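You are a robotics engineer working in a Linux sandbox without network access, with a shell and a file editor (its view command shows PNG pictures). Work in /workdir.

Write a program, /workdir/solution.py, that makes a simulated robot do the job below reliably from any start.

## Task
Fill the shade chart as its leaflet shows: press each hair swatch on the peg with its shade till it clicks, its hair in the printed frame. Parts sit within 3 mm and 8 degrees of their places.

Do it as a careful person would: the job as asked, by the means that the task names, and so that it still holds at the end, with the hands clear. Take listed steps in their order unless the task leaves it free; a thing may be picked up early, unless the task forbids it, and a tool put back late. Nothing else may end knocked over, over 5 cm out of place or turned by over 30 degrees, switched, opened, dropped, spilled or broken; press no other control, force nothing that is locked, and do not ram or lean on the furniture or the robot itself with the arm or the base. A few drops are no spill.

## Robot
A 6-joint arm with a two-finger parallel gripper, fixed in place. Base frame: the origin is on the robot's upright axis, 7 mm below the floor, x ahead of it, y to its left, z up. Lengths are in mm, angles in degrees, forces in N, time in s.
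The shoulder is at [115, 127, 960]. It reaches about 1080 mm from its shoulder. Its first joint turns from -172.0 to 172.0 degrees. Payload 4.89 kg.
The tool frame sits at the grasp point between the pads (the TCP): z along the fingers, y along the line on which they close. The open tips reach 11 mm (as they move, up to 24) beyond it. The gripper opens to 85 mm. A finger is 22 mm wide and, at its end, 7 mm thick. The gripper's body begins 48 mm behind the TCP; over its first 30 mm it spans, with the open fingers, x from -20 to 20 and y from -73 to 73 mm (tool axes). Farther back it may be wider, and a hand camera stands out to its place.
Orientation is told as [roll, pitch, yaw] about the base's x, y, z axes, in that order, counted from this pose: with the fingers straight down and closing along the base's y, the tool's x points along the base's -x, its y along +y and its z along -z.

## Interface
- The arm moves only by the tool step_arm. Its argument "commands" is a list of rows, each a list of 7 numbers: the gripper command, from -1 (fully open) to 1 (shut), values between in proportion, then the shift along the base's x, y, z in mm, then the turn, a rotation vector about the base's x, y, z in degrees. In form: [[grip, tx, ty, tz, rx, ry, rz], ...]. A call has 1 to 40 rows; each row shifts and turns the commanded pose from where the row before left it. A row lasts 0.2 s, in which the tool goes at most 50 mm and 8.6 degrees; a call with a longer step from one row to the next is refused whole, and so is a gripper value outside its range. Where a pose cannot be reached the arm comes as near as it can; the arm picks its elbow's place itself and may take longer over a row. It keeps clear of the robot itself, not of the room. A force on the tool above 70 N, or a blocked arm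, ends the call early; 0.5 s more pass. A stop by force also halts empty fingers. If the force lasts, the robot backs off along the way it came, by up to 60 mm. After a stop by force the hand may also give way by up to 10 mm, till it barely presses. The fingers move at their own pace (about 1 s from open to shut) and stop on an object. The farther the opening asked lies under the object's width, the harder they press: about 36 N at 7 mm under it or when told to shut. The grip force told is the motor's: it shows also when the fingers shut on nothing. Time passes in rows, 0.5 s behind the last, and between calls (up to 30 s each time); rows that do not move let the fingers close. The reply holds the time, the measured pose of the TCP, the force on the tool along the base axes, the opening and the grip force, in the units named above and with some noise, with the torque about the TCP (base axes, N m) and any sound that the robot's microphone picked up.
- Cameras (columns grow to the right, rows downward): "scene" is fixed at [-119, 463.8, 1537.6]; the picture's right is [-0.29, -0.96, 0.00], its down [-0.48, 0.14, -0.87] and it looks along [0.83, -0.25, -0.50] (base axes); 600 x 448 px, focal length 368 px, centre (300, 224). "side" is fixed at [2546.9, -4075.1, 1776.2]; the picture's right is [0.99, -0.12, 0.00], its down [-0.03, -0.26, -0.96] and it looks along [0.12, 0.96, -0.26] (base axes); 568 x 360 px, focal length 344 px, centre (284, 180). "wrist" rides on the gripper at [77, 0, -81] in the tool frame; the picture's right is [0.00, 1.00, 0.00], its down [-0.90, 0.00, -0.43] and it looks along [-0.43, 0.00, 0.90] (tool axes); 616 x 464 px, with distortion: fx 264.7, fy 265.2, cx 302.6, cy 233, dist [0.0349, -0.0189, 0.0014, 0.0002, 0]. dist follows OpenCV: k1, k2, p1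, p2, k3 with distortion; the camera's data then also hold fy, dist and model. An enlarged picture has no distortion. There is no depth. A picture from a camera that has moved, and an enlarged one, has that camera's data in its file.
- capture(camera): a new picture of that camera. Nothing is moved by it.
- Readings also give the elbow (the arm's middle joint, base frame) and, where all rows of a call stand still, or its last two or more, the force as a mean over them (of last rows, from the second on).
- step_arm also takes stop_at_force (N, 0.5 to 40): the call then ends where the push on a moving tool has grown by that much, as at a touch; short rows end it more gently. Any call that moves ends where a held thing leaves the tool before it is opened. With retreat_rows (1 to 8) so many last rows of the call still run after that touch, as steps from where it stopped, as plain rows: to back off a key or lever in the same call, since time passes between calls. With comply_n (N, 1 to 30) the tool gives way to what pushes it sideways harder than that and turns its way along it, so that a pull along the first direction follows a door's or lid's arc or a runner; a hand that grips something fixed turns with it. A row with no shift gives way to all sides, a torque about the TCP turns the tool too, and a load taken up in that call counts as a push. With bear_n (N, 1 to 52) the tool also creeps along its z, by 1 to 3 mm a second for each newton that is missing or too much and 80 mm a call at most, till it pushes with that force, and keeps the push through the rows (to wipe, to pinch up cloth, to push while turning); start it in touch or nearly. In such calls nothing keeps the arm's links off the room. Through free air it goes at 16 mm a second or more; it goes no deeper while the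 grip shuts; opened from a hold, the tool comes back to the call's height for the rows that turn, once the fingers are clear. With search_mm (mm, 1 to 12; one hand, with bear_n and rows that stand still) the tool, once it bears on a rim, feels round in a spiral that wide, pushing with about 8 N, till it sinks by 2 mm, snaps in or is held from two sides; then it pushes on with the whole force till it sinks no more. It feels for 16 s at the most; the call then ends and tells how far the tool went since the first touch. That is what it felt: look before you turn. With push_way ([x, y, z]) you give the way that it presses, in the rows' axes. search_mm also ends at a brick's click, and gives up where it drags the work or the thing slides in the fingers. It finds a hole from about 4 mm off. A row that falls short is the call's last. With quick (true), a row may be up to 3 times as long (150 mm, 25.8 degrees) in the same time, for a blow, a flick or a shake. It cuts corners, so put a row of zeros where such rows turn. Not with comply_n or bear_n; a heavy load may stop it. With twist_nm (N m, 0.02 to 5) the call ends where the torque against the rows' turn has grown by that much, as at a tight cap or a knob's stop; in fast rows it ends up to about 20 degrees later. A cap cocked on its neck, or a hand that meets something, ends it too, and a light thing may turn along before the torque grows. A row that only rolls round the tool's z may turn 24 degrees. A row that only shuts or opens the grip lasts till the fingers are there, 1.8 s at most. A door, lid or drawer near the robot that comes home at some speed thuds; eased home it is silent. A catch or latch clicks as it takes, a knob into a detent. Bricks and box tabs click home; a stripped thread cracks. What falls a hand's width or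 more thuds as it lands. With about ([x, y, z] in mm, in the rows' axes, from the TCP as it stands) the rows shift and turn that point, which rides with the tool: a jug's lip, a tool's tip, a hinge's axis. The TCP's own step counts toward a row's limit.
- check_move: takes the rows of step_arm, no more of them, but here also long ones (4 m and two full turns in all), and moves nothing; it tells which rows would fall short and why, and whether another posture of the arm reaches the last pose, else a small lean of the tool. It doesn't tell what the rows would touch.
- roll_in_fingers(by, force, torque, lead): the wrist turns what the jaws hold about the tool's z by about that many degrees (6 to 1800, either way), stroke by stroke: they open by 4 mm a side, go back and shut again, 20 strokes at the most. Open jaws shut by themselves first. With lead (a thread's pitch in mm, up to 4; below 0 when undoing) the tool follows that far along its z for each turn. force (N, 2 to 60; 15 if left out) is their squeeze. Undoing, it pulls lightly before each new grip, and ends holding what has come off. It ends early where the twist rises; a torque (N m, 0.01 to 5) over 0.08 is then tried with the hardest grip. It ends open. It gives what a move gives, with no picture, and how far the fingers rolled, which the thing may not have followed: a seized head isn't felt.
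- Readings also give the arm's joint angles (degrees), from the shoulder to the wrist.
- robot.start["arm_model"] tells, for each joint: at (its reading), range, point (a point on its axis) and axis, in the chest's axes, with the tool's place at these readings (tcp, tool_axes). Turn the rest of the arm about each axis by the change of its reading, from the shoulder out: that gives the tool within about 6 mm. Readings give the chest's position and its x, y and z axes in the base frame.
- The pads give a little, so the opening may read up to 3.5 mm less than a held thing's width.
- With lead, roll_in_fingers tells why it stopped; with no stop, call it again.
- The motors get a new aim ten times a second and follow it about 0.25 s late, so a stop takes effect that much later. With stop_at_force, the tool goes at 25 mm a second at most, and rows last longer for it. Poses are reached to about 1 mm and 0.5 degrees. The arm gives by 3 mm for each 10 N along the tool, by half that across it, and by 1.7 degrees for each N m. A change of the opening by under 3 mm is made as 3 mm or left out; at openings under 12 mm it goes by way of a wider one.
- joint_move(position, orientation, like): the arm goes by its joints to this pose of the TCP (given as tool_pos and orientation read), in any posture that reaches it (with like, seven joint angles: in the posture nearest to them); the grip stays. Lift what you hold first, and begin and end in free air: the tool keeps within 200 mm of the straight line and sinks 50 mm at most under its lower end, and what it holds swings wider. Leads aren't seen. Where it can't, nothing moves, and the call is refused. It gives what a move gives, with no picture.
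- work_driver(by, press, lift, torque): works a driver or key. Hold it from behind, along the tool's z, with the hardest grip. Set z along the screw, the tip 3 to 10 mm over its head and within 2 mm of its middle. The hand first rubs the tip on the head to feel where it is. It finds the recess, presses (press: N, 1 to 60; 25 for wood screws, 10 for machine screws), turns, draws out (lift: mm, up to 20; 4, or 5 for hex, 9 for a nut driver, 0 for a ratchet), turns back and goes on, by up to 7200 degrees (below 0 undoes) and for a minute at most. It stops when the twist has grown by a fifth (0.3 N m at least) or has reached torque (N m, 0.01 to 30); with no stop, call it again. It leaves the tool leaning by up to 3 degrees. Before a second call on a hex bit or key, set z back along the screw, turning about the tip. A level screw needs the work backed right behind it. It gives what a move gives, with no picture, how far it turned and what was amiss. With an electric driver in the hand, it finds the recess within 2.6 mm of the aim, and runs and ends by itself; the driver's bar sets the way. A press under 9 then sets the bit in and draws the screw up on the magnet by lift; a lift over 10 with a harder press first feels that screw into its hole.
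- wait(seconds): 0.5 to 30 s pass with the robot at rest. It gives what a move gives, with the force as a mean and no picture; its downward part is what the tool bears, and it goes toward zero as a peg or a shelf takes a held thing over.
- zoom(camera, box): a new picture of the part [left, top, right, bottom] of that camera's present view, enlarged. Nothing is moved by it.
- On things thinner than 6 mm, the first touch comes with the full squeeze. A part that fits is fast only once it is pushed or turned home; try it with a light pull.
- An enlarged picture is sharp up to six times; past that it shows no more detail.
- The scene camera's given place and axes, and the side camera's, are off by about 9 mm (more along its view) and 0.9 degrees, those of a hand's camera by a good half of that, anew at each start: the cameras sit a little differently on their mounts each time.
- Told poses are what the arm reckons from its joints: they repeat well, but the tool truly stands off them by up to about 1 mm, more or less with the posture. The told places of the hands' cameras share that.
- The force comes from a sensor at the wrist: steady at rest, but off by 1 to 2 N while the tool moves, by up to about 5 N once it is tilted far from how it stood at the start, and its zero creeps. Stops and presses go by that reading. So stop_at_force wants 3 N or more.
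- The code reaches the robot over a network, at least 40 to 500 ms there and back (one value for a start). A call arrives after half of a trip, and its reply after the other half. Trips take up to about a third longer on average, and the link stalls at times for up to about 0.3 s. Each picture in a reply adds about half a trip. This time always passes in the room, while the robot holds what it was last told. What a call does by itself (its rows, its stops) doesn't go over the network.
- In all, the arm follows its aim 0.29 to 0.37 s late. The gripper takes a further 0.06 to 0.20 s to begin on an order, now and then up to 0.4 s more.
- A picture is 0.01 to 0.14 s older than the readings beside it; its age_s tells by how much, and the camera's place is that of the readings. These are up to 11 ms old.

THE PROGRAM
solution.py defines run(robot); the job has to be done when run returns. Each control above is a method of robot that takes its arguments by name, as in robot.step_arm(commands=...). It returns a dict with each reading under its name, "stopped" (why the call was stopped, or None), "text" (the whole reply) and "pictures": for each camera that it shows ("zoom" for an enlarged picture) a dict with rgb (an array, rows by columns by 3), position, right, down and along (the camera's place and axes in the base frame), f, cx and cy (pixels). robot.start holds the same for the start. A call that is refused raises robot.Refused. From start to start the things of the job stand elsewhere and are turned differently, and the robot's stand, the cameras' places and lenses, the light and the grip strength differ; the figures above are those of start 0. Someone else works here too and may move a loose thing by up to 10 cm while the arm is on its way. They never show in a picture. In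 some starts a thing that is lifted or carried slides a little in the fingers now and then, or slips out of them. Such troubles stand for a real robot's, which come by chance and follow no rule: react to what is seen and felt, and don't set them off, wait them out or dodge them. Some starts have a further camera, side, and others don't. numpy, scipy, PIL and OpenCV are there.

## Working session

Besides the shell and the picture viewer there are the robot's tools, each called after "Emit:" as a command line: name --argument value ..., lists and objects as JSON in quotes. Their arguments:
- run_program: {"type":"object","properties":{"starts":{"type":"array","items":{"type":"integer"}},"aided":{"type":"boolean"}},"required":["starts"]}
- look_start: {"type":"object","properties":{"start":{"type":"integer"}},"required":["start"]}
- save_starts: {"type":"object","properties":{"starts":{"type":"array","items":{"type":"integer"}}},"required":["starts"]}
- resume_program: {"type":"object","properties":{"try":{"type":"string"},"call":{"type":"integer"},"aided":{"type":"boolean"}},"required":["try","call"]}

Start 0 reads:
time_s: 0.0
tool_pos: [580.8, -78.5, 990.0]
orientation: [0.0, 0.0, 0.0]
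contact_force: [0.0, 0.0, 0.0]
wrist_torque: [0.0, 0.0, 0.0]
width: 85.3
gripper_force: 0.1
joint angles: [-23.3, 6.4, 0.0, 106.2, 112.6, 90.0, -23.3]
elbow: [106.1, -11.9, 1381.9]
chest position: [-0.2, 0.0, 960.2]
chest axes: [[1.0, 0.0, 0.0], [0.0, 1.0, 0.0], [0.0, 0.0, 1.0]]
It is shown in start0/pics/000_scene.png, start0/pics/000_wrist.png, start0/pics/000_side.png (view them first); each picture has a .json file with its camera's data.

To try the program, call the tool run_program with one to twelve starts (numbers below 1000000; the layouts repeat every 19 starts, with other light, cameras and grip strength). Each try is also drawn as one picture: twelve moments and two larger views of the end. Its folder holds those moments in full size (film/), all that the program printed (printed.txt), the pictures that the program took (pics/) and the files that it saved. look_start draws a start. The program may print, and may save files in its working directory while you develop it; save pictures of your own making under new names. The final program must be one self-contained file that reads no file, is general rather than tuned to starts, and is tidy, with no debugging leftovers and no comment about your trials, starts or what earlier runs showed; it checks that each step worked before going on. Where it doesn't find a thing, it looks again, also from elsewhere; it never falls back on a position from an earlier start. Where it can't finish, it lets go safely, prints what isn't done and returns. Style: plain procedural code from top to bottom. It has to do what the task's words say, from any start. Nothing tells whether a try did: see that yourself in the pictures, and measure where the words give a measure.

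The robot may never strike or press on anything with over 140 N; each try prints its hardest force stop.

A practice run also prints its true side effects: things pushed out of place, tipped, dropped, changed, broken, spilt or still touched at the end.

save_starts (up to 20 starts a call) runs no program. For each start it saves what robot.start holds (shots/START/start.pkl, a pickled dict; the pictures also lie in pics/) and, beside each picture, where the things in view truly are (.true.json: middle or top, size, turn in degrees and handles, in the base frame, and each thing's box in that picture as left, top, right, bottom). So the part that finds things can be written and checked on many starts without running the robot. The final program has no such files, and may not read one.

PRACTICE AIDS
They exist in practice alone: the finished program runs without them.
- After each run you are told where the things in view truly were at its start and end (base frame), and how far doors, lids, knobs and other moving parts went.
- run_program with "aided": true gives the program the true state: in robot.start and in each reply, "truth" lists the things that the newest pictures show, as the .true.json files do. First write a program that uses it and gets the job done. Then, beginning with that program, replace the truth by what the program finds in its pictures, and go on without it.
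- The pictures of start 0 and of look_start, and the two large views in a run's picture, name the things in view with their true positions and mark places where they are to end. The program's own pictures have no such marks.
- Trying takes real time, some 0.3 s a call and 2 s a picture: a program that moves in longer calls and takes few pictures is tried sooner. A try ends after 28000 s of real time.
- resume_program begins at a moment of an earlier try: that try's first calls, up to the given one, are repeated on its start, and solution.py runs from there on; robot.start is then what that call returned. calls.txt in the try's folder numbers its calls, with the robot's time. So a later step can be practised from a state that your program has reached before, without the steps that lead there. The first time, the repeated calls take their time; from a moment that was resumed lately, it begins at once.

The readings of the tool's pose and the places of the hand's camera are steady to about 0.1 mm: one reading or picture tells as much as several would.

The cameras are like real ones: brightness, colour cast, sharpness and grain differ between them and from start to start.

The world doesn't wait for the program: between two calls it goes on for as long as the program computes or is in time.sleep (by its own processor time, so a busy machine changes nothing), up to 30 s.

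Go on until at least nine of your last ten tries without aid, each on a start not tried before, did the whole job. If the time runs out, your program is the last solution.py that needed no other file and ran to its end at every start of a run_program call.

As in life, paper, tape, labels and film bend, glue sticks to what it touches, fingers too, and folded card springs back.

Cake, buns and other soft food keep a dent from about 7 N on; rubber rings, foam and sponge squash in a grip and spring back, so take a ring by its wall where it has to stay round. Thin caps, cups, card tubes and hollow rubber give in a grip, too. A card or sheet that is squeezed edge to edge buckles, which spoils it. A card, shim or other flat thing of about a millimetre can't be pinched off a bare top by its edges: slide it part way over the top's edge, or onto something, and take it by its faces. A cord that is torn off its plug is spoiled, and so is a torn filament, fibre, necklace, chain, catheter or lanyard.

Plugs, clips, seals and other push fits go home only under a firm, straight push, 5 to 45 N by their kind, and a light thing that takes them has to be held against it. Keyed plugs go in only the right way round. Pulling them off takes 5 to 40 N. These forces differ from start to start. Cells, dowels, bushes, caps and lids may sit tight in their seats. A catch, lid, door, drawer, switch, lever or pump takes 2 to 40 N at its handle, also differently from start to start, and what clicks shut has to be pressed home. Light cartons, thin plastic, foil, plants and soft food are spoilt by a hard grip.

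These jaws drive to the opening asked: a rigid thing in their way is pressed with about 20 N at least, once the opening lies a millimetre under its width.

```bash
cd /workdir; ls -laR . | head -50; for f in start0/pics/*.json; do echo $f; cat $f; echo; done
```

```text
.:
total 16
drwxr-xr-x  4 agent agent 4096 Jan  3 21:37 .
drwxr-xr-x 22 root  root  4096 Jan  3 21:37 ..
drwxr-xr-x  2 agent agent 4096 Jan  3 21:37 pics
drwxr-xr-x  3 agent agent 4096 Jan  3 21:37 start0

./pics:
total 8
drwxr-xr-x 2 agent agent 4096 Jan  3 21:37 .
drwxr-xr-x 4 agent agent 4096 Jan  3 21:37 ..

./start0:
total 12
drwxr-xr-x 3 agent agent 4096 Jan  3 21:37 .
drwxr-xr-x 4 agent agent 4096 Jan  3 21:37 ..
drwxr-xr-x 2 agent agent 4096 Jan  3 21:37 pics

./start0/pics:
total 1328
drwxr-xr-x 2 agent agent   4096 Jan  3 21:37 .
drwxr-xr-x 3 agent agent   4096 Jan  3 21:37 ..
-rw-r--r-- 1 agent agent    198 Jan  1  1970 000_scene.json
-rw-r--r-- 1 agent agent 509020 Jan  1  1970 000_scene.png
-rw-r--r-- 1 agent agent    199 Jan  1  1970 000_side.json
-rw-r--r-- 1 agent agent 399200 Jan  1  1970 000_side.png
-rw-r--r-- 1 agent agent    269 Jan  1  1970 000_wrist.json
-rw-r--r-- 1 agent agent 422444 Jan  1  1970 000_wrist.png
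start0/pics/000_scene.json
{"position": [-119.0, 463.8, 1537.6], "right": [-0.2863, -0.9582, 0.0], "down": [-0.4793, 0.1432, -0.8659], "along": [0.8296, -0.2479, -0.5003], "f": 368.0, "cx": 300.0, "cy": 224.0, "age_s": 0.041}
start0/pics/000_side.json
{"position": [2546.9, -4075.1, 1776.2], "right": [0.9923, -0.1237, 0.0], "down": [-0.0326, -0.2613, -0.9647], "along": [0.1194, 0.9573, -0.2633], "f": 344.1, "cx": 284.0, "cy": 180.0, "age_s": 0.042}
start0/pics/000_wrist.json
{"position": [505.6, -77.7, 1071.0], "right": [-0.0003, 1.0, 0.0008], "down": [0.9021, -0.0, 0.4314], "along": [0.4314, 0.0008, -0.9021], "f": 264.7, "cx": 302.6, "cy": 233.0, "fy": 265.2, "dist": [0.0349, -0.0189, 0.0014, 0.0002, 0], "model": "radial", "age_s": 0.047}
```

View /workdir/start0/pics/000_scene.png

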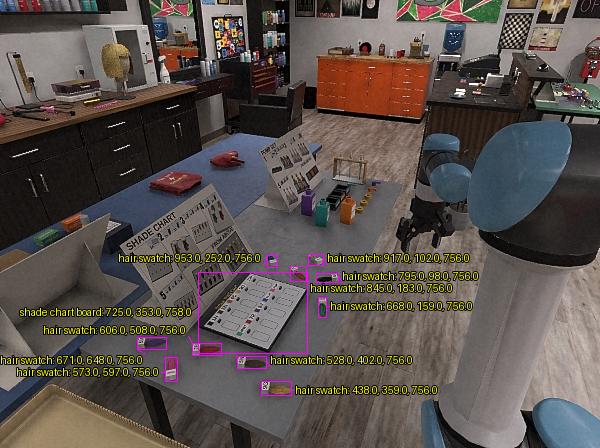

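View /workdir/start0/pics/000_wrist.png

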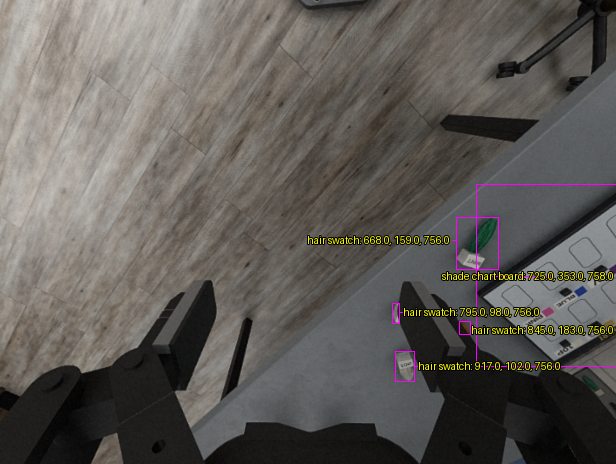

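View /workdir/start0/pics/000_side.png

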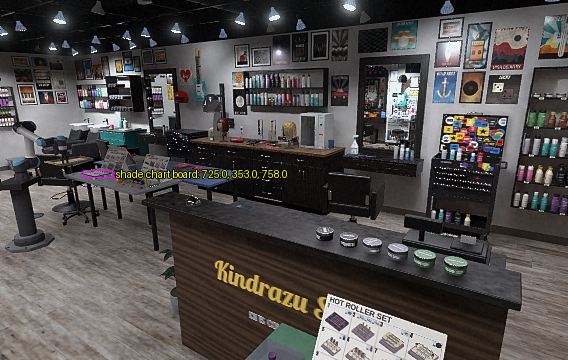

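Emit:
save_starts --starts '[0,1,2,3,4,5,6,7,8,9,10,11,12,13,14,15,16,17,18,19]'

```text
shots/0: start.pkl, pics/000_scene.true.json, pics/000_wrist.true.json, pics/000_side.true.json
shots/1: start.pkl, pics/000_scene.true.json, pics/000_wrist.true.json, pics/000_side.true.json
shots/2: start.pkl, pics/000_scene.true.json, pics/000_wrist.true.json, pics/000_side.true.json
shots/3: start.pkl, pics/000_scene.true.json, pics/000_wrist.true.json, pics/000_side.true.json
shots/4: start.pkl, pics/000_scene.true.json, pics/000_wrist.true.json, pics/000_side.true.json
shots/5: start.pkl, pics/000_scene.true.json, pics/000_wrist.true.json, pics/000_side.true.json
shots/6: start.pkl, pics/000_scene.true.json, pics/000_wrist.true.json, pics/000_side.true.json
shots/7: start.pkl, pics/000_scene.true.json, pics/000_wrist.true.json, pics/000_side.true.json
shots/8: start.pkl, pics/000_scene.true.json, pics/000_wrist.true.json, pics/000_side.true.json
shots/9: start.pkl, pics/000_scene.true.json, pics/000_wrist.true.json, pics/000_side.true.json
shots/10: start.pkl, pics/000_scene.true.json, pics/000_wrist.true.json, pics/000_side.true.json
shots/11: start.pkl, pics/000_scene.true.json, pics/000_wrist.true.json, pics/000_side.true.json
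shots/12: start.pkl, pics/000_scene.true.json, pics/000_wrist.true.json, pics/000_side.true.json
shots/13: start.pkl, pics/000_scene.true.json, pics/000_wrist.true.json, pics/000_side.true.json
shots/14: start.pkl, pics/000_scene.true.json, pics/000_wrist.true.json, pics/000_side.true.json
shots/15: start.pkl, pics/000_scene.true.json, pics/000_wrist.true.json, pics/000_side.true.json
shots/16: start.pkl, pics/000_scene.true.json, pics/000_wrist.true.json, pics/000_side.true.json
shots/17: start.pkl, pics/000_scene.true.json, pics/000_wrist.true.json, pics/000_side.true.json
shots/18: start.pkl, pics/000_scene.true.json, pics/000_wrist.true.json, pics/000_side.true.json
shots/19: start.pkl, pics/000_scene.true.json, pics/000_wrist.true.json, pics/000_side.true.json
```

```bash
cd /workdir; ls shots/0/pics; cat shots/0/pics/000_scene.true.json; echo; python3 -c "
import pickle
d=pickle.load(open('shots/0/start.pkl','rb'))
for k,v in d.items():
    if k!='pictures': print(k,':',v)
for k,v in d['pictures'].items():
    print(k,{a:b for a,b in v.items() if a!='rgb'})
"; python3 -c "import cv2,scipy,numpy,PIL,sys;print(cv2.__version__,scipy.__version__,numpy.__version__,PIL.__version__,sys.version)"; nproc; free -g; pip list 2>/dev/null; fc-list | head
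```

```text
000_scene.json
000_scene.png
000_scene.true.json
000_side.json
000_side.png
000_side.true.json
000_wrist.json
000_wrist.png
000_wrist.true.json
{"time_s": 0.0, "things": [{"name": "shade chart board", "centre": [725.0, 353.0, 758.0], "size": [270.0, 228.0, 22.0], "yaw": -40.0, "tilt": 0, "foot_top_z": [747.0, 769.0], "box": [198, 272, 307, 353]}, {"name": "hair swatch", "centre": [795.0, 98.0, 756.0], "size": [24.0, 69.0, 18.0], "yaw": 171.0, "tilt": 2, "foot_top_z": [746.0, 766.0], "box": [316, 273, 338, 282]}, {"name": "hair swatch", "centre": [528.0, 402.0, 756.0], "size": [24.0, 69.0, 18.0], "yaw": -20.0, "tilt": 2, "foot_top_z": [746.0, 766.0], "box": [237, 356, 266, 368]}, {"name": "hair swatch", "centre": [845.0, 183.0, 756.0], "size": [24.0, 69.0, 18.0], "yaw": -68.0, "tilt": 2, "foot_top_z": [746.0, 766.0], "box": [290, 266, 306, 281]}, {"name": "hair swatch", "centre": [438.0, 359.0, 756.0], "size": [24.0, 69.0, 18.0], "yaw": -20.0, "tilt": 2, "foot_top_z": [746.0, 766.0], "box": [261, 381, 291, 395]}, {"name": "hair swatch", "centre": [917.0, 102.0, 756.0], "size": [24.0, 69.0, 18.0], "yaw": 109.0, "tilt": 2, "foot_top_z": [746.0, 766.0], "box": [308, 254, 323, 265]}, {"name": "hair swatch", "centre": [668.0, 159.0, 756.0], "size": [24.0, 69.0, 18.0], "yaw": -107.0, "tilt": 2, "foot_top_z": [746.0, 766.0], "box": [318, 297, 326, 317]}, {"name": "hair swatch", "centre": [606.0, 508.0, 756.0], "size": [24.0, 69.0, 18.0], "yaw": -11.0, "tilt": 2, "foot_top_z": [746.0, 766.0], "box": [192, 343, 221, 355]}, {"name": "hair swatch", "centre": [671.0, 648.0, 756.0], "size": [24.0, 69.0, 18.0], "yaw": -9.0, "tilt": 2, "foot_top_z": [746.0, 766.0], "box": [137, 337, 166, 349]}, {"name": "hair swatch", "centre": [953.0, 252.0, 756.0], "size": [24.0, 69.0, 18.0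], "yaw": 91.0, "tilt": 2, "foot_top_z": [746.0, 766.0], "box": [267, 255, 277, 267]}, {"name": "hair swatch", "centre": [573.0, 597.0, 756.0], "size": [24.0, 69.0, 18.0], "yaw": 89.0, "tilt": 2, "foot_top_z": [746.0, 766.0], "box": [165, 357, 177, 381]}]}
stopped : None
text : time_s: 0.0
tool_pos: [580.8, -78.5, 990.0]
orientation: [0.0, 0.0, 0.0]
contact_force: [0.0, 0.0, 0.0]
wrist_torque: [0.0, 0.0, 0.0]
width: 85.3
gripper_force: 0.1
joint angles: [-23.3, 6.4, 0.0, 106.2, 112.6, 90.0, -23.3]
elbow: [106.1, -11.9, 1381.9]
chest position: [-0.2, 0.0, 960.2]
chest axes: [[1.0, 0.0, 0.0], [0.0, 1.0, 0.0], [0.0, 0.0, 1.0]]
time_s : 0.0
tool_pos : [580.8, -78.5, 990.0]
orientation : [0.0, 0.0, 0.0]
contact_force : [0.0, 0.0, 0.0]
wrist_torque : [0.0, 0.0, 0.0]
width : 85.3
gripper_force : 0.1
joint angles : [-23.3, 6.4, 0.0, 106.2, 112.6, 90.0, -23.3]
elbow : [106.1, -11.9, 1381.9]
chest position : [-0.2, 0.0, 960.2]
chest axes : [[1.0, 0.0, 0.0], [0.0, 1.0, 0.0], [0.0, 0.0, 1.0]]
arm_model : {'at': [-23.32, 6.39, 0.0, 106.15, 112.57, 89.98, -23.29], 'range': [[-170.0, 170.0], [-95.0, 112.0], [0.0, 0.0], [2.0, 164.0], [-66.0, 273.0], [-170.0, 170.0], [-175.0, 175.0]], 'point': [[60.0, 0.0, 0.0], [114.6, 126.7, 0.0], [114.6, 126.7, 0.0], [106.2, -12.3, 422.4], [438.7, -155.6, 272.1], [489.0, -39.0, 272.1], [580.8, -78.6, 172.1]], 'axis': [[0.0, 0.0, 1.0], [0.3959, 0.9183, 0.0], [0.0, 0.0, 0.0], [0.3959, 0.9183, 0.0], [-0.3959, -0.9183, 0.0], [-0.9183, 0.3959, -0.0004], [0.0006, 0.0002, -1.0]], 'slides': [False, False, False, False, False, False, False], 'tcp': [580.9, -78.5, 30.1], 'tool_axes': [[-1.0, 0.0005, -0.0006], [0.0005, 1.0, 0.0002], [0.0006, 0.0002, -1.0]]}
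scene {'position': array([-119. ,  463.8, 1537.6]), 'right': array([-0.2863, -0.9582,  0.    ]), 'down': array([-0.4793,  0.1432, -0.8659]), 'along': array([ 0.8296, -0.2479, -0.5003]), 'f': 368.0, 'cx': 300.0, 'cy': 224.0, 'age_s': 0.041}
wrist {'position': array([ 505.6,  -77.7, 1071. ]), 'right': array([-3.e-04,  1.e+00,  8.e-04]), 'down': array([ 0.9021, -0.    ,  0.4314]), 'along': array([ 4.314e-01,  8.000e-04, -9.021e-01]), 'f': 264.7, 'cx': 302.6, 'cy': 233.0, 'fy': 265.2, 'dist': array([ 0.0349, -0.0189,  0.0014,  0.0002,  0.    ]), 'model': 'radial', 'age_s': 0.047}
side {'position': array([ 2546.9, -4075.1,  1776.2]), 'right': array([ 0.9923, -0.1237,  0.    ]), 'down': array([-0.0326, -0.2613, -0.9647]), 'along': array([ 0.1194,  0.9573, -0.2633]), 'f': 344.1, 'cx': 284.0, 'cy': 180.0, 'age_s': 0.042}
4.12.0 1.16.1 2.3.5 12.3.0 3.13.15 (main, Aug  5 2026, 12:25:43) [GCC 15.3.0]
2
               total        used        free      shared  buff/cache   available
Mem:               3           0           3           0           0           3
Swap:              0           0           0bash: fc-list: command not found
```

```bash
cd /workdir; python3 -c "
import pickle,json,numpy as np
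from PIL import Image
ims=[]
for s in range(20):
    d=pickle.load(open(f'shots/{s}/start.pkl','rb'))
    t=json.load(open(f'shots/{s}/pics/000_scene.true.json'))['things']
    p=d['pictures']['scene']
    print(s,d['tool_pos'],d['orientation'],d['joint angles'],d['chest position'],list(d['pictures']),p['position'],p['along'],p['f'],p['rgb'].shape, d['pictures']['wrist']['f'],d['pictures']['wrist']['rgb'].shape)
    for x in t:
        if x['name']!='hair swatch': print('    ',x['name'],x['centre'],x['size'],x['yaw'],x['foot_top_z'])
    sw=[x for x in t if x['name']=='hair swatch']
    print('    ',len(sw),set(tuple(x['size']) for x in sw),[(x['centre'][0],x['centre'][1],x['yaw']) for x in sw])
    ims.append(Image.fromarray(p['rgb']).resize((600,448)))
for k in range(0,20,6):
    M=Image.new('RGB',(1800,896))
    for i,im in enumerate(ims[k:k+6]): M.paste(im,(600*(i%3),448*(i//3)))
    M.save(f'pics/m{k}.png')
"
```

```text
0 [580.8, -78.5, 990.0] [0.0, 0.0, 0.0] [-23.3, 6.4, 0.0, 106.2, 112.6, 90.0, -23.3] [-0.2, 0.0, 960.2] ['scene', 'wrist', 'side'] [-119.   463.8 1537.6] [ 0.8296 -0.2479 -0.5003] 368.0 (448, 600, 3) 264.7 (464, 616, 3)
     shade chart board [725.0, 353.0, 758.0] [270.0, 228.0, 22.0] -40.0 [747.0, 769.0]
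     10 {(24.0, 69.0, 18.0)} [(795.0, 98.0, 171.0), (528.0, 402.0, -20.0), (845.0, 183.0, -68.0), (438.0, 359.0, -20.0), (917.0, 102.0, 109.0), (668.0, 159.0, -107.0), (606.0, 508.0, -11.0), (671.0, 648.0, -9.0), (953.0, 252.0, 91.0), (573.0, 597.0, 89.0)]
1 [58.8, 542.3, 992.0] [0.0, 0.0, 0.0] [75.8, 8.4, 0.0, 103.5, 111.9, 90.0, 75.9] [-0.0, 0.1, 960.0] ['scene', 'wrist', 'side'] [-149.3 -721.2 1392.1] [ 0.6732  0.6845 -0.2796] 290.6 (448, 600, 3) 264.7 (464, 616, 3)
     shade chart board [434.0, 782.0, 755.0] [270.0, 228.0, 22.0] -3.0 [744.0, 766.0]
     10 {(24.0, 69.0, 18.0)} [(707.0, 696.0, 61.0), (163.0, 886.0, -45.0), (557.0, 604.0, 45.0), (231.0, 661.0, -129.0), (347.0, 634.0, 76.0), (479.0, 579.0, 172.0), (152.0, 787.0, 123.0), (153.0, 630.0, -29.0), (689.0, 595.0, 133.0), (293.0, 574.0, 59.0)]
2 [420.7, 388.3, 1015.8] [-0.1, 0.0, 0.0] [32.5, 5.6, 0.0, 103.0, 108.6, 90.0, 32.5] [-0.0, -0.1, 959.9] ['scene', 'wrist', 'side'] [-1327.   -580.2  2186.9] [ 0.8286  0.3705 -0.4196] 615.4 (448, 600, 3) 264.7 (464, 616, 3)
     shade chart board [331.0, 675.0, 742.0] [270.0, 228.0, 22.0] 2.0 [731.0, 753.0]
     10 {(24.0, 69.0, 18.0)} [(723.0, 647.0, 179.0), (116.0, 807.0, 27.0), (331.0, 491.0, -72.0), (101.0, 520.0, -128.0), (571.0, 649.0, 85.0), (506.0, 500.0, 56.0), (76.0, 673.0, -95.0), (166.0, 606.0, -4.0), (631.0, 567.0, 68.0), (221.0, 478.0, -19.0)]
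3 [221.1, 510.5, 1047.0] [0.0, -0.2, -0.1] [58.0, 5.1, 0.0, 98.9, 104.1, 90.1, 58.1] [0.0, 0.1, 960.0] ['scene', 'wrist', 'side'] [  521.3 -1440.4  1600.4] [ 0.3418  0.885  -0.3162] 263.0 (448, 600, 3) 264.7 (464, 616, 3)
     shade chart board [242.0, 680.0, 751.0] [270.0, 228.0, 22.0] 7.0 [740.0, 762.0]
     8 {(24.0, 69.0, 18.0)} [(535.0, 815.0, 153.0), (438.0, 770.0, -148.0), (79.0, 493.0, 156.0), (459.0, 631.0, 124.0), (557.0, 612.0, 108.0), (19.0, 594.0, 100.0), (380.0, 524.0, 65.0), (216.0, 496.0, 144.0)]
4 [136.6, 500.6, 1050.8] [0.0, 0.0, 0.0] [65.9, 1.0, 0.0, 102.6, 103.5, 90.0, 65.9] [0.0, 0.2, 960.0] ['scene', 'wrist', 'side'] [-1018.4  -564.3  1577.9] [ 0.817   0.5014 -0.2848] 533.3 (448, 600, 3) 264.7 (464, 616, 3)
     shade chart board [272.0, 767.0, 751.0] [270.0, 228.0, 22.0] -5.0 [740.0, 762.0]
     10 {(24.0, 69.0, 18.0)} [(557.0, 749.0, -87.0), (39.0, 608.0, -95.0), (562.0, 817.0, -131.0), (63.0, 756.0, -101.0), (599.0, 605.0, -178.0), (375.0, 569.0, -138.0), (-30.0, 770.0, -5.0), (-23.0, 962.0, -173.0), (465.0, 807.0, 147.0), (265.0, 590.0, 118.0)]
5 [612.0, -43.5, 1069.5] [0.0, 0.1, 0.1] [-18.5, 7.0, 0.0, 93.3, 100.2, 90.0, -18.6] [-0.1, 0.2, 960.0] ['scene', 'wrist', 'side'] [-1572.4   488.3  1996. ] [ 0.8864 -0.2972 -0.3549] 615.4 (448, 600, 3) 264.7 (464, 616, 3)
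     shade chart board [635.0, 361.0, 751.0] [270.0, 228.0, 22.0] -42.0 [740.0, 762.0]
     10 {(24.0, 69.0, 18.0)} [(674.0, 133.0, -53.0), (452.0, 539.0, 136.0), (756.0, 65.0, -162.0), (596.0, 161.0, -20.0), (919.0, 235.0, 152.0), (741.0, 187.0, -159.0), (392.0, 318.0, 48.0), (402.0, 443.0, -100.0), (518.0, 218.0, -6.0), (546.0, 578.0, -95.0)]
6 [-97.8, 497.1, 1062.3] [0.0, 0.0, 0.0] [92.7, 2.8, 0.0, 99.0, 101.7, 90.0, 92.7] [0.1, 0.0, 960.0] ['scene', 'wrist', 'side'] [-1523.3  -372.2  2155.5] [ 0.8542  0.3265 -0.4048] 615.4 (448, 600, 3) 264.7 (464, 616, 3)
     shade chart board [287.0, 769.0, 745.0] [270.0, 228.0, 22.0] 8.0 [734.0, 756.0]
     10 {(24.0, 69.0, 18.0)} [(492.0, 744.0, -179.0), (15.0, 986.0, -171.0), (564.0, 850.0, 173.0), (72.0, 853.0, 121.0), (247.0, 573.0, -12.0), (405.0, 561.0, -111.0), (18.0, 604.0, 164.0), (103.0, 764.0, -2.0), (510.0, 620.0, 167.0), (42.0, 709.0, 14.0)]
7 [261.1, 360.9, 1014.9] [0.0, 0.0, 0.1] [42.0, -11.2, 0.0, 119.0, 107.9, 90.0, 41.9] [0.1, -0.2, 960.0] ['scene', 'wrist', 'side'] [-1092.2   580.2  1474.9] [ 0.9007 -0.3543 -0.2516] 615.4 (448, 600, 3) 264.7 (464, 616, 3)
     shade chart board [623.0, 299.0, 758.0] [270.0, 228.0, 22.0] -45.0 [747.0, 769.0]
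     10 {(24.0, 69.0, 18.0)} [(835.0, 205.0, 51.0), (496.0, 436.0, -60.0), (578.0, 61.0, -119.0), (384.0, 290.0, -59.0), (928.0, 167.0, -1.0), (809.0, 87.0, 155.0), (564.0, 599.0, 67.0), (428.0, 379.0, -16.0), (668.0, 82.0, 90.0), (456.0, 500.0, -174.0)]
8 [364.7, 468.9, 999.1] [0.0, 0.0, 0.0] [43.1, 10.2, 0.0, 100.2, 110.5, 90.0, 43.1] [-0.0, -0.1, 960.2] ['scene', 'wrist', 'side'] [-425.1   96.8 1506.8] [ 0.8068  0.3544 -0.4728] 391.2 (448, 600, 3) 264.7 (464, 616, 3)
     shade chart board [337.0, 626.0, 749.0] [270.0, 228.0, 22.0] -7.0 [738.0, 760.0]
     10 {(24.0, 69.0, 18.0)} [(533.0, 695.0, 17.0), (128.0, 741.0, -112.0), (651.0, 680.0, 73.0), (157.0, 643.0, 164.0), (661.0, 791.0, -70.0), (309.0, 460.0, -62.0), (120.0, 495.0, -26.0), (82.0, 832.0, -77.0), (552.0, 488.0, -7.0), (65.0, 607.0, -89.0)]
9 [-213.4, 545.0, 1041.4] [0.0, 0.0, 0.0] [104.0, 15.4, 0.0, 87.4, 102.7, 90.0, 104.0] [0.1, -0.0, 959.9] ['scene', 'wrist', 'side'] [  179.3 -1647.4  1979.3] [ 0.4705  0.7962 -0.3805] 370.6 (448, 600, 3) 264.7 (464, 616, 3)
     shade chart board [298.0, 736.0, 752.0] [270.0, 228.0, 22.0] 1.0 [741.0, 763.0]
     9 {(24.0, 69.0, 18.0)} [(512.0, 665.0, 103.0), (43.0, 806.0, 175.0), (560.0, 901.0, -15.0), (209.0, 526.0, -165.0), (538.0, 777.0, 166.0), (298.0, 550.0, 82.0), (96.0, 612.0, -104.0), (502.0, 561.0, -71.0), (135.0, 525.0, 121.0)]
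10 [210.8, 514.3, 1052.3] [0.0, 0.0, 0.0] [59.2, 5.0, 0.0, 98.1, 103.2, 90.0, 59.1] [-0.2, -0.1, 960.1] ['scene', 'wrist', 'side'] [-864.2  317.6 1446. ] [ 0.93   -0.2291 -0.2873] 500.1 (448, 600, 3) 264.7 (464, 616, 3)
     shade chart board [688.0, 359.0, 744.0] [270.0, 228.0, 22.0] -46.0 [733.0, 755.0]
     10 {(24.0, 69.0, 18.0)} [(846.0, 183.0, 15.0), (581.0, 646.0, 158.0), (1000.0, 332.0, -42.0), (480.0, 272.0, 47.0), (766.0, 35.0, 37.0), (775.0, 140.0, 87.0), (533.0, 563.0, 65.0), (458.0, 487.0, -4.0), (996.0, 210.0, -39.0), (393.0, 333.0, 36.0)]
11 [244.2, 367.8, 995.5] [0.0, 0.0, 0.0] [44.4, -10.4, 0.0, 121.4, 111.0, 90.0, 44.3] [0.1, -0.0, 960.0] ['scene', 'wrist', 'side'] [-551.4  -47.  2162.3] [ 0.7238  0.3295 -0.6062] 362.5 (448, 600, 3) 264.7 (464, 616, 3)
     shade chart board [246.0, 675.0, 761.0] [270.0, 228.0, 22.0] 96.0 [750.0, 772.0]
     10 {(24.0, 69.0, 18.0)} [(440.0, 737.0, -17.0), (-17.0, 754.0, -162.0), (583.0, 816.0, 40.0), (76.0, 598.0, 96.0), (445.0, 841.0, -52.0), (567.0, 673.0, 175.0), (-31.0, 629.0, -161.0), (61.0, 762.0, 31.0), (500.0, 763.0, 15.0), (14.0, 524.0, 16.0)]
12 [17.4, 500.7, 979.1] [0.0, 0.0, -0.1] [79.4, 3.7, 0.0, 110.8, 114.5, 90.0, 79.5] [0.0, -0.2, 959.9] ['scene', 'wrist', 'side'] [ 4246.6 -1989.3  1860.2] [-0.3886  0.8727 -0.2958] 344.3 (448, 600, 3) 264.7 (464, 616, 3)
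     shade chart board [390.0, 766.0, 751.0] [270.0, 228.0, 22.0] -8.0 [740.0, 762.0]
     8 {(24.0, 69.0, 18.0)} [(153.0, 971.0, 69.0), (485.0, 575.0, -99.0), (262.0, 586.0, 58.0), (349.0, 586.0, -94.0), (165.0, 797.0, 177.0), (182.0, 686.0, 155.0), (583.0, 679.0, -172.0), (184.0, 888.0, -10.0)]
13 [527.3, 222.2, 1042.7] [0.0, 0.0, 0.0] [10.4, 2.8, 0.0, 102.0, 104.8, 90.0, 10.5] [0.0, -0.0, 960.2] ['scene', 'wrist', 'side'] [-688.  -159.6 1481.9] [ 0.8378  0.4165 -0.353 ] 535.3 (448, 600, 3) 264.7 (464, 616, 3)
     shade chart board [284.0, 585.0, 746.0] [270.0, 228.0, 22.0] 92.0 [735.0, 757.0]
     10 {(24.0, 69.0, 18.0)} [(488.0, 718.0, -170.0), (48.0, 556.0, 140.0), (537.0, 650.0, 88.0), (136.0, 589.0, -2.0), (525.0, 551.0, -56.0), (653.0, 575.0, -114.0), (92.0, 778.0, -132.0), (361.0, 759.0, -105.0), (591.0, 882.0, 165.0), (80.0, 662.0, -110.0)]
14 [534.0, 144.1, 985.7] [0.0, 0.0, 0.0] [1.2, 2.4, 0.0, 111.2, 113.6, 90.0, 1.2] [0.0, -0.1, 959.8] ['scene', 'wrist', 'side'] [ 372.5 1754.  1721.3] [-0.1483 -0.9295 -0.3378] 570.3 (448, 600, 3) 264.7 (464, 616, 3)
     shade chart board [671.0, -86.0, 744.0] [270.0, 228.0, 22.0] -128.0 [733.0, 755.0]
     10 {(24.0, 69.0, 18.0)} [(485.0, -206.0, -4.0), (624.0, 109.0, -31.0), (399.0, -139.0, 149.0), (662.0, 198.0, 113.0), (515.0, 12.0, -80.0), (547.0, -408.0, -110.0), (857.0, 117.0, 66.0), (768.0, 95.0, -37.0), (440.0, -378.0, -90.0), (756.0, 193.0, 53.0)]
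15 [473.0, 387.7, 984.6] [0.1, 0.1, 0.0] [29.5, 12.0, 0.0, 100.4, 112.3, 89.9, 29.4] [-0.0, 0.2, 960.1] ['scene', 'wrist', 'side'] [-1477.8  -465.2  1873.9] [ 0.9022  0.2846 -0.3241] 615.4 (448, 600, 3) 264.7 (464, 616, 3)
     shade chart board [432.0, 634.0, 755.0] [270.0, 228.0, 22.0] -8.0 [744.0, 766.0]
     10 {(24.0, 69.0, 18.0)} [(689.0, 577.0, 125.0), (252.0, 738.0, 92.0), (502.0, 436.0, -30.0), (253.0, 482.0, -171.0), (779.0, 528.0, 166.0), (626.0, 632.0, 161.0), (201.0, 857.0, 158.0), (193.0, 656.0, -35.0), (426.0, 454.0, 158.0), (156.0, 514.0, 154.0)]
16 [-199.0, 449.1, 997.2] [0.0, 0.0, -0.1] [105.0, 4.9, 0.0, 106.7, 111.5, 90.0, 105.0] [0.1, -0.1, 959.9] ['scene', 'wrist', 'side'] [ 4284.5 -1001.   2061.6] [-0.4058  0.7366 -0.541 ] 258.5 (448, 600, 3) 264.7 (464, 616, 3)
     shade chart board [253.0, 671.0, 747.0] [270.0, 228.0, 22.0] 2.0 [736.0, 758.0]
     8 {(24.0, 69.0, 18.0)} [(439.0, 784.0, -35.0), (79.0, 763.0, -174.0), (483.0, 678.0, 9.0), (63.0, 497.0, -12.0), (363.0, 496.0, 126.0), (5.0, 651.0, 20.0), (79.0, 646.0, 18.0), (-12.0, 558.0, -138.0)]
17 [337.8, 463.7, 1049.4] [0.1, 0.2, 0.0] [44.6, 5.7, 0.0, 97.7, 103.4, 89.8, 44.7] [0.1, 0.1, 960.0] ['scene', 'wrist', 'side'] [-487.5 -795.4 1949.4] [ 0.8344  0.2189 -0.5059] 277.7 (448, 600, 3) 264.7 (464, 616, 3)
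     shade chart board [707.0, 438.0, 751.0] [270.0, 228.0, 22.0] -40.0 [740.0, 762.0]
     10 {(24.0, 69.0, 18.0)} [(914.0, 387.0, 124.0), (463.0, 399.0, 10.0), (864.0, 133.0, 112.0), (599.0, 606.0, 125.0), (602.0, 307.0, 146.0), (1007.0, 344.0, 85.0), (527.0, 323.0, 17.0), (380.0, 453.0, -91.0), (859.0, 268.0, 170.0), (520.0, 628.0, -45.0)]
18 [317.2, 514.1, 1040.4] [-0.1, -0.1, 0.1] [50.0, 10.7, 0.0, 93.4, 104.1, 90.2, 50.0] [0.1, 0.2, 959.8] ['scene', 'wrist', 'side'] [ 1932.2 -3849.2  1639.6] [ 0.3378  0.9122 -0.2321] 256.5 (448, 600, 3) 264.7 (464, 616, 3)
     shade chart board [605.0, 367.0, 760.0] [270.0, 228.0, 22.0] -43.0 [749.0, 771.0]
     9 {(24.0, 69.0, 18.0)} [(800.0, 244.0, -42.0), (501.0, 504.0, -33.0), (504.0, 605.0, 135.0), (558.0, 140.0, 158.0), (660.0, 142.0, -95.0), (405.0, 510.0, 22.0), (388.0, 289.0, -161.0), (891.0, 222.0, 173.0), (310.0, 409.0, 24.0)]
19 [400.7, 285.7, 1082.2] [0.0, 0.0, 0.0] [22.5, -8.7, 0.0, 106.9, 98.2, 90.0, 22.5] [0.1, -0.1, 960.0] ['scene', 'wrist', 'side'] [  67.8  262.6 2276.1] [ 0.6392 -0.1841 -0.7467] 261.5 (448, 600, 3) 264.7 (464, 616, 3)
     shade chart board [725.0, 352.0, 751.0] [270.0, 228.0, 22.0] -40.0 [740.0, 762.0]
     10 {(24.0, 69.0, 18.0)} [(795.0, 97.0, 171.0), (528.0, 401.0, -20.0), (845.0, 182.0, -68.0), (438.0, 359.0, -20.0), (917.0, 101.0, 109.0), (668.0, 159.0, -107.0), (606.0, 508.0, -11.0), (671.0, 648.0, -9.0), (953.0, 252.0, 91.0), (573.0, 597.0, 89.0)]
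```

View /workdir/pics/m0.png

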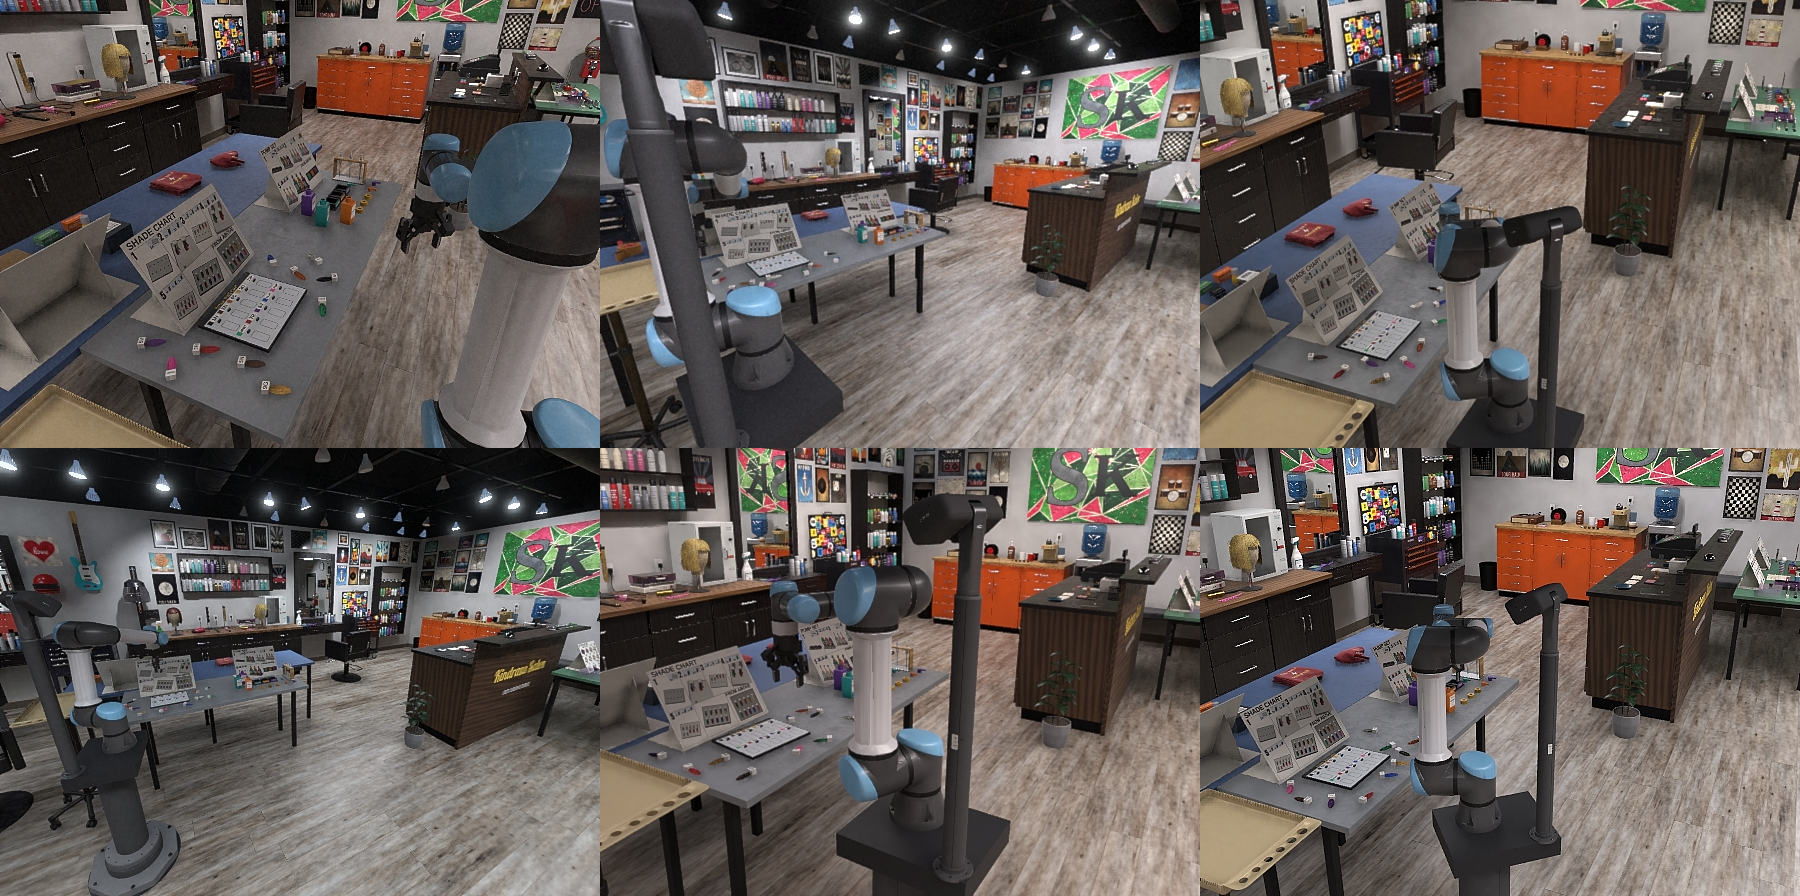

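View /workdir/pics/m12.png

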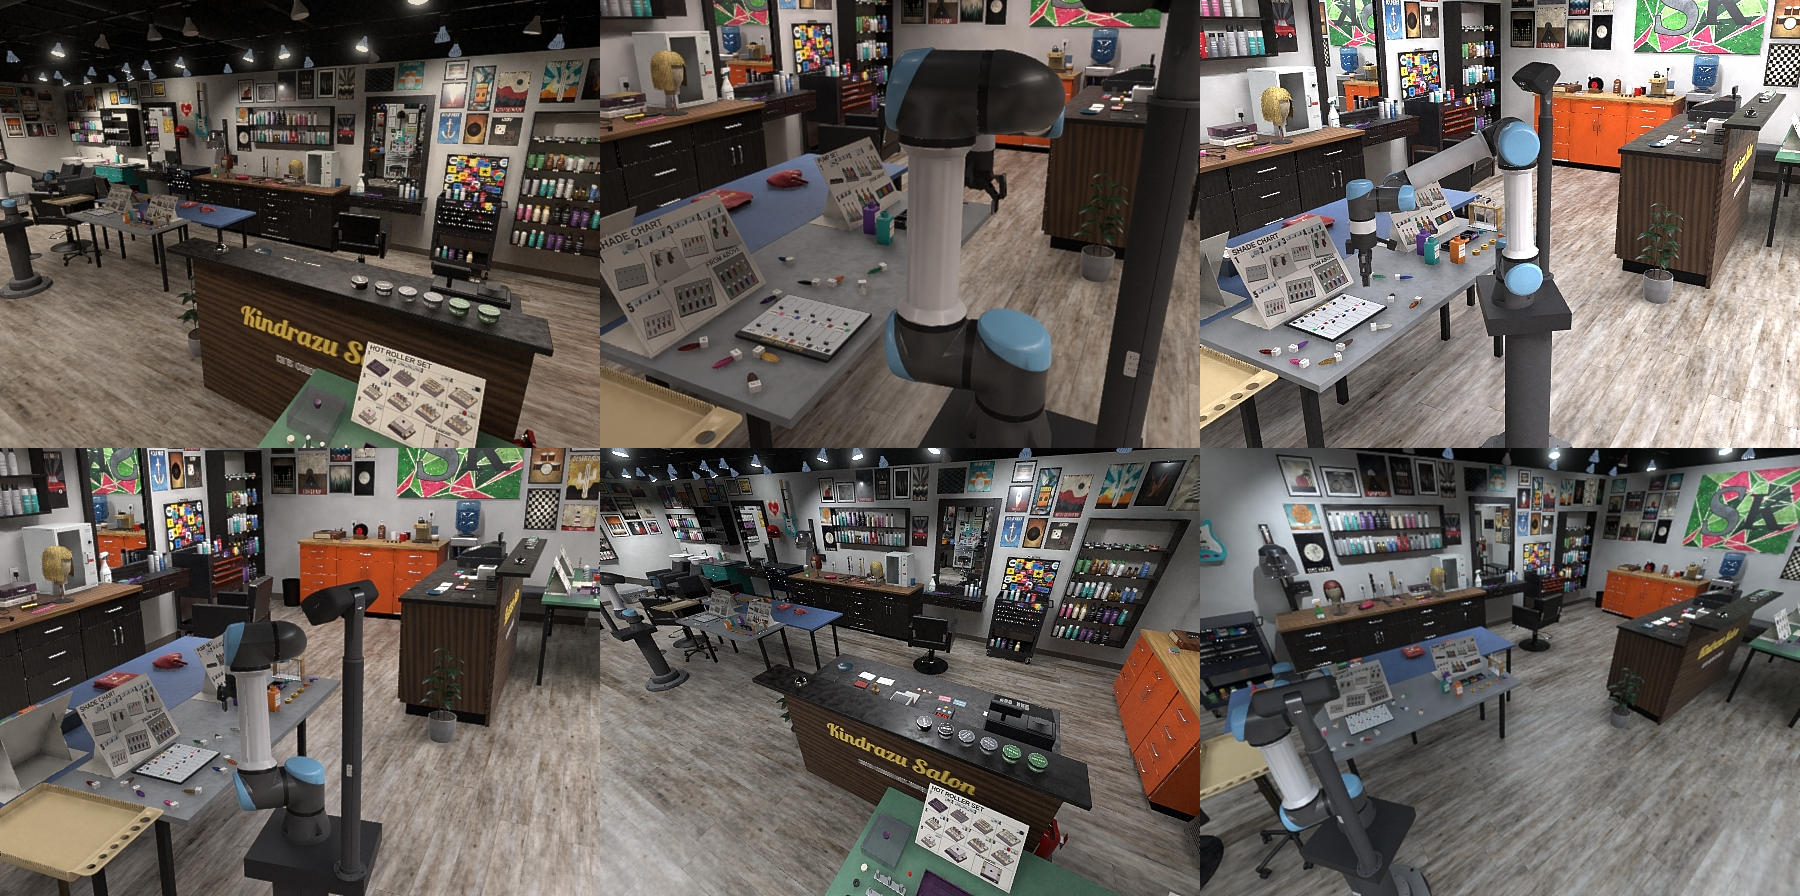

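```bash
cd /workdir; cat > solution.py <<'E'
import numpy as np, pickle
from PIL import Image
def run(robot):
    for n,b in dict(leaf=[110,180,260,330],board=[190,260,315,360],l1=[115,205,185,285],l2=[165,185,235,265],l3=[140,255,210,335],l4=[190,225,260,305]).items():
        r=robot.zoom(camera='scene',box=b)
        p=r['pictures']['zoom']
        print(r['text'],{k:v for k,v in p.items() if k!='rgb'},p['rgb'].shape)
        Image.fromarray(p['rgb']).save(n+'.png')
E
```

```text
(no output)
```

Emit:
run_program --starts '[0]'

```text
start 0: the program ran to its end; ended at 2 s after 6 calls; force stops 0; side effects: none; picture: runs/002_start0/film.png
truly, at the start (base frame, mm): shade chart board middle [725.0, 353.0, 758.0], turned -40.0 degrees; hair swatch middle [795.0, 98.0, 756.0], turned 171.0 degrees; hair swatch middle [528.0, 402.0, 756.0], turned -20.0 degrees; hair swatch middle [845.0, 183.0, 756.0], turned -68.0 degrees; hair swatch middle [438.0, 359.0, 756.0], turned -20.0 degrees; hair swatch middle [917.0, 102.0, 756.0], turned 109.0 degrees; hair swatch middle [668.0, 159.0, 756.0], turned -107.0 degrees; hair swatch middle [606.0, 508.0, 756.0], turned -11.0 degrees; hair swatch middle [671.0, 648.0, 756.0], turned -9.0 degrees; hair swatch middle [953.0, 252.0, 756.0], turned 91.0 degrees; hair swatch middle [573.0, 597.0, 756.0], turned 89.0 degrees
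truly, at the end (base frame, mm): shade chart board middle [725.0, 353.0, 758.0], turned -40.0 degrees; hair swatch middle [795.0, 98.0, 756.0], turned 171.0 degrees; hair swatch middle [528.0, 402.0, 756.0], turned -20.0 degrees; hair swatch middle [845.0, 183.0, 756.0], turned -68.0 degrees; hair swatch middle [438.0, 359.0, 756.0], turned -20.0 degrees; hair swatch middle [917.0, 102.0, 756.0], turned 109.0 degrees; hair swatch middle [668.0, 159.0, 756.0], turned -107.0 degrees; hair swatch middle [606.0, 508.0, 756.0], turned -11.0 degrees; hair swatch middle [671.0, 648.0, 756.0], turned -9.0 degrees; hair swatch middle [953.0, 252.0, 756.0], turned 91.0 degrees; hair swatch middle [573.0, 597.0, 756.0], turned 89.0 degrees
2.99 times; it has an f, cx and cy of its own {'position': array([-119. ,  463.8, 1537.6]), 'right': array([-0.2863, -0.9582,  0.    ]), 'down': array([-0.4793,  0.1432, -0.8659]), 'along': array([ 0.8296, -0.2479, -0.5003]), 'f': 1099.2, 'cx': 643.5, 'cy': 131.4, 'age_s': 0.038} (448, 600, 3)
4.48 times; it has an f, cx and cy of its own {'position': array([-119. ,  463.8, 1537.6]), 'right': array([-0.2863, -0.9582,  0.    ]), 'down': array([-0.4793,  0.1432, -0.8659]), 'along': array([ 0.8296, -0.2479, -0.5003]), 'f': 1648.8, 'cx': 512.8, 'cy': -161.3, 'age_s': 0.027} (448, 600, 3)
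5.60 times; it has an f, cx and cy of its own {'position': array([-119. ,  463.8, 1537.6]), 'right': array([-0.2863, -0.9582,  0.    ]), 'down': array([-0.4793,  0.1432, -0.8659]), 'along': array([ 0.8296, -0.2479, -0.5003]), 'f': 2060.9, 'cx': 1140.0, 'cy': 106.4, 'age_s': 0.036} (448, 600, 3)
5.60 times; it has an f, cx and cy of its own {'position': array([-119. ,  463.8, 1537.6]), 'right': array([-0.2863, -0.9582,  0.    ]), 'down': array([-0.4793,  0.1432, -0.8659]), 'along': array([ 0.8296, -0.2479, -0.5003]), 'f': 2060.9, 'cx': 860.0, 'cy': 218.4, 'age_s': 0.044} (448, 600, 3)
5.60 times; it has an f, cx and cy of its own {'position': array([-119. ,  463.8, 1537.6]), 'right': array([-0.2863, -0.9582,  0.    ]), 'down': array([-0.4793,  0.1432, -0.8659]), 'along': array([ 0.8296, -0.2479, -0.5003]), 'f': 2060.9, 'cx': 1000.0, 'cy': -173.6, 'age_s': 0.02} (448, 600, 3)
5.60 times; it has an f, cx and cy of its own {'position': array([-119. ,  463.8, 1537.6]), 'right': array([-0.2863, -0.9582,  0.    ]), 'down': array([-0.4793,  0.1432, -0.8659]), 'along': array([ 0.8296, -0.2479, -0.5003]), 'f': 2060.9, 'cx': 720.0, 'cy': -5.6, 'age_s': 0.018} (448, 600, 3)
```

```bash
cd /workdir; ls -R runs/002_start0; cat > mont.py <<'E'
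import sys
from PIL import Image
def mont(files,out,cols=3,scale=1.0):
    ims=[Image.open(f).convert('RGB') if isinstance(f,str) else Image.fromarray(f) for f in files]
    ims=[i.resize((int(i.width*scale),int(i.height*scale)),Image.LANCZOS) for i in ims]
    w=max(i.width for i in ims);h=max(i.height for i in ims)
    M=Image.new('RGB',(w*cols,h*((len(ims)+cols-1)//cols)))
    for k,i in enumerate(ims): M.paste(i,(w*(k%cols),h*(k//cols)))
    M.save(out)
if __name__=='__main__':
    mont(sys.argv[4:],sys.argv[1],int(sys.argv[2]),float(sys.argv[3]))
E
cd runs/002_start0; python3 ../../mont.py ../../pics/a.png 3 1 leaf.png l1.png l2.png board.png l3.png l4.png
```

```text
runs/002_start0:
board.png
calls.txt
film
film.png
l1.png
l2.png
l3.png
l4.png
leaf.png
pics
printed.txt
solution.py

runs/002_start0/film:
00_0s.png
01_0s.png
02_0s.png
03_0s.png
04_0s.png
05_0s.png
06_2s.png
07_2s.png
08_2s.png
09_2s.png
10_2s.png
11_2s.png

runs/002_start0/pics:
000_scene.json
000_scene.png
000_side.json
000_side.png
000_wrist.json
000_wrist.png
001_zoom.json
001_zoom.png
002_zoom.json
002_zoom.png
003_zoom.json
003_zoom.png
004_zoom.json
004_zoom.png
005_zoom.json
005_zoom.png
006_zoom.json
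006_zoom.png
```

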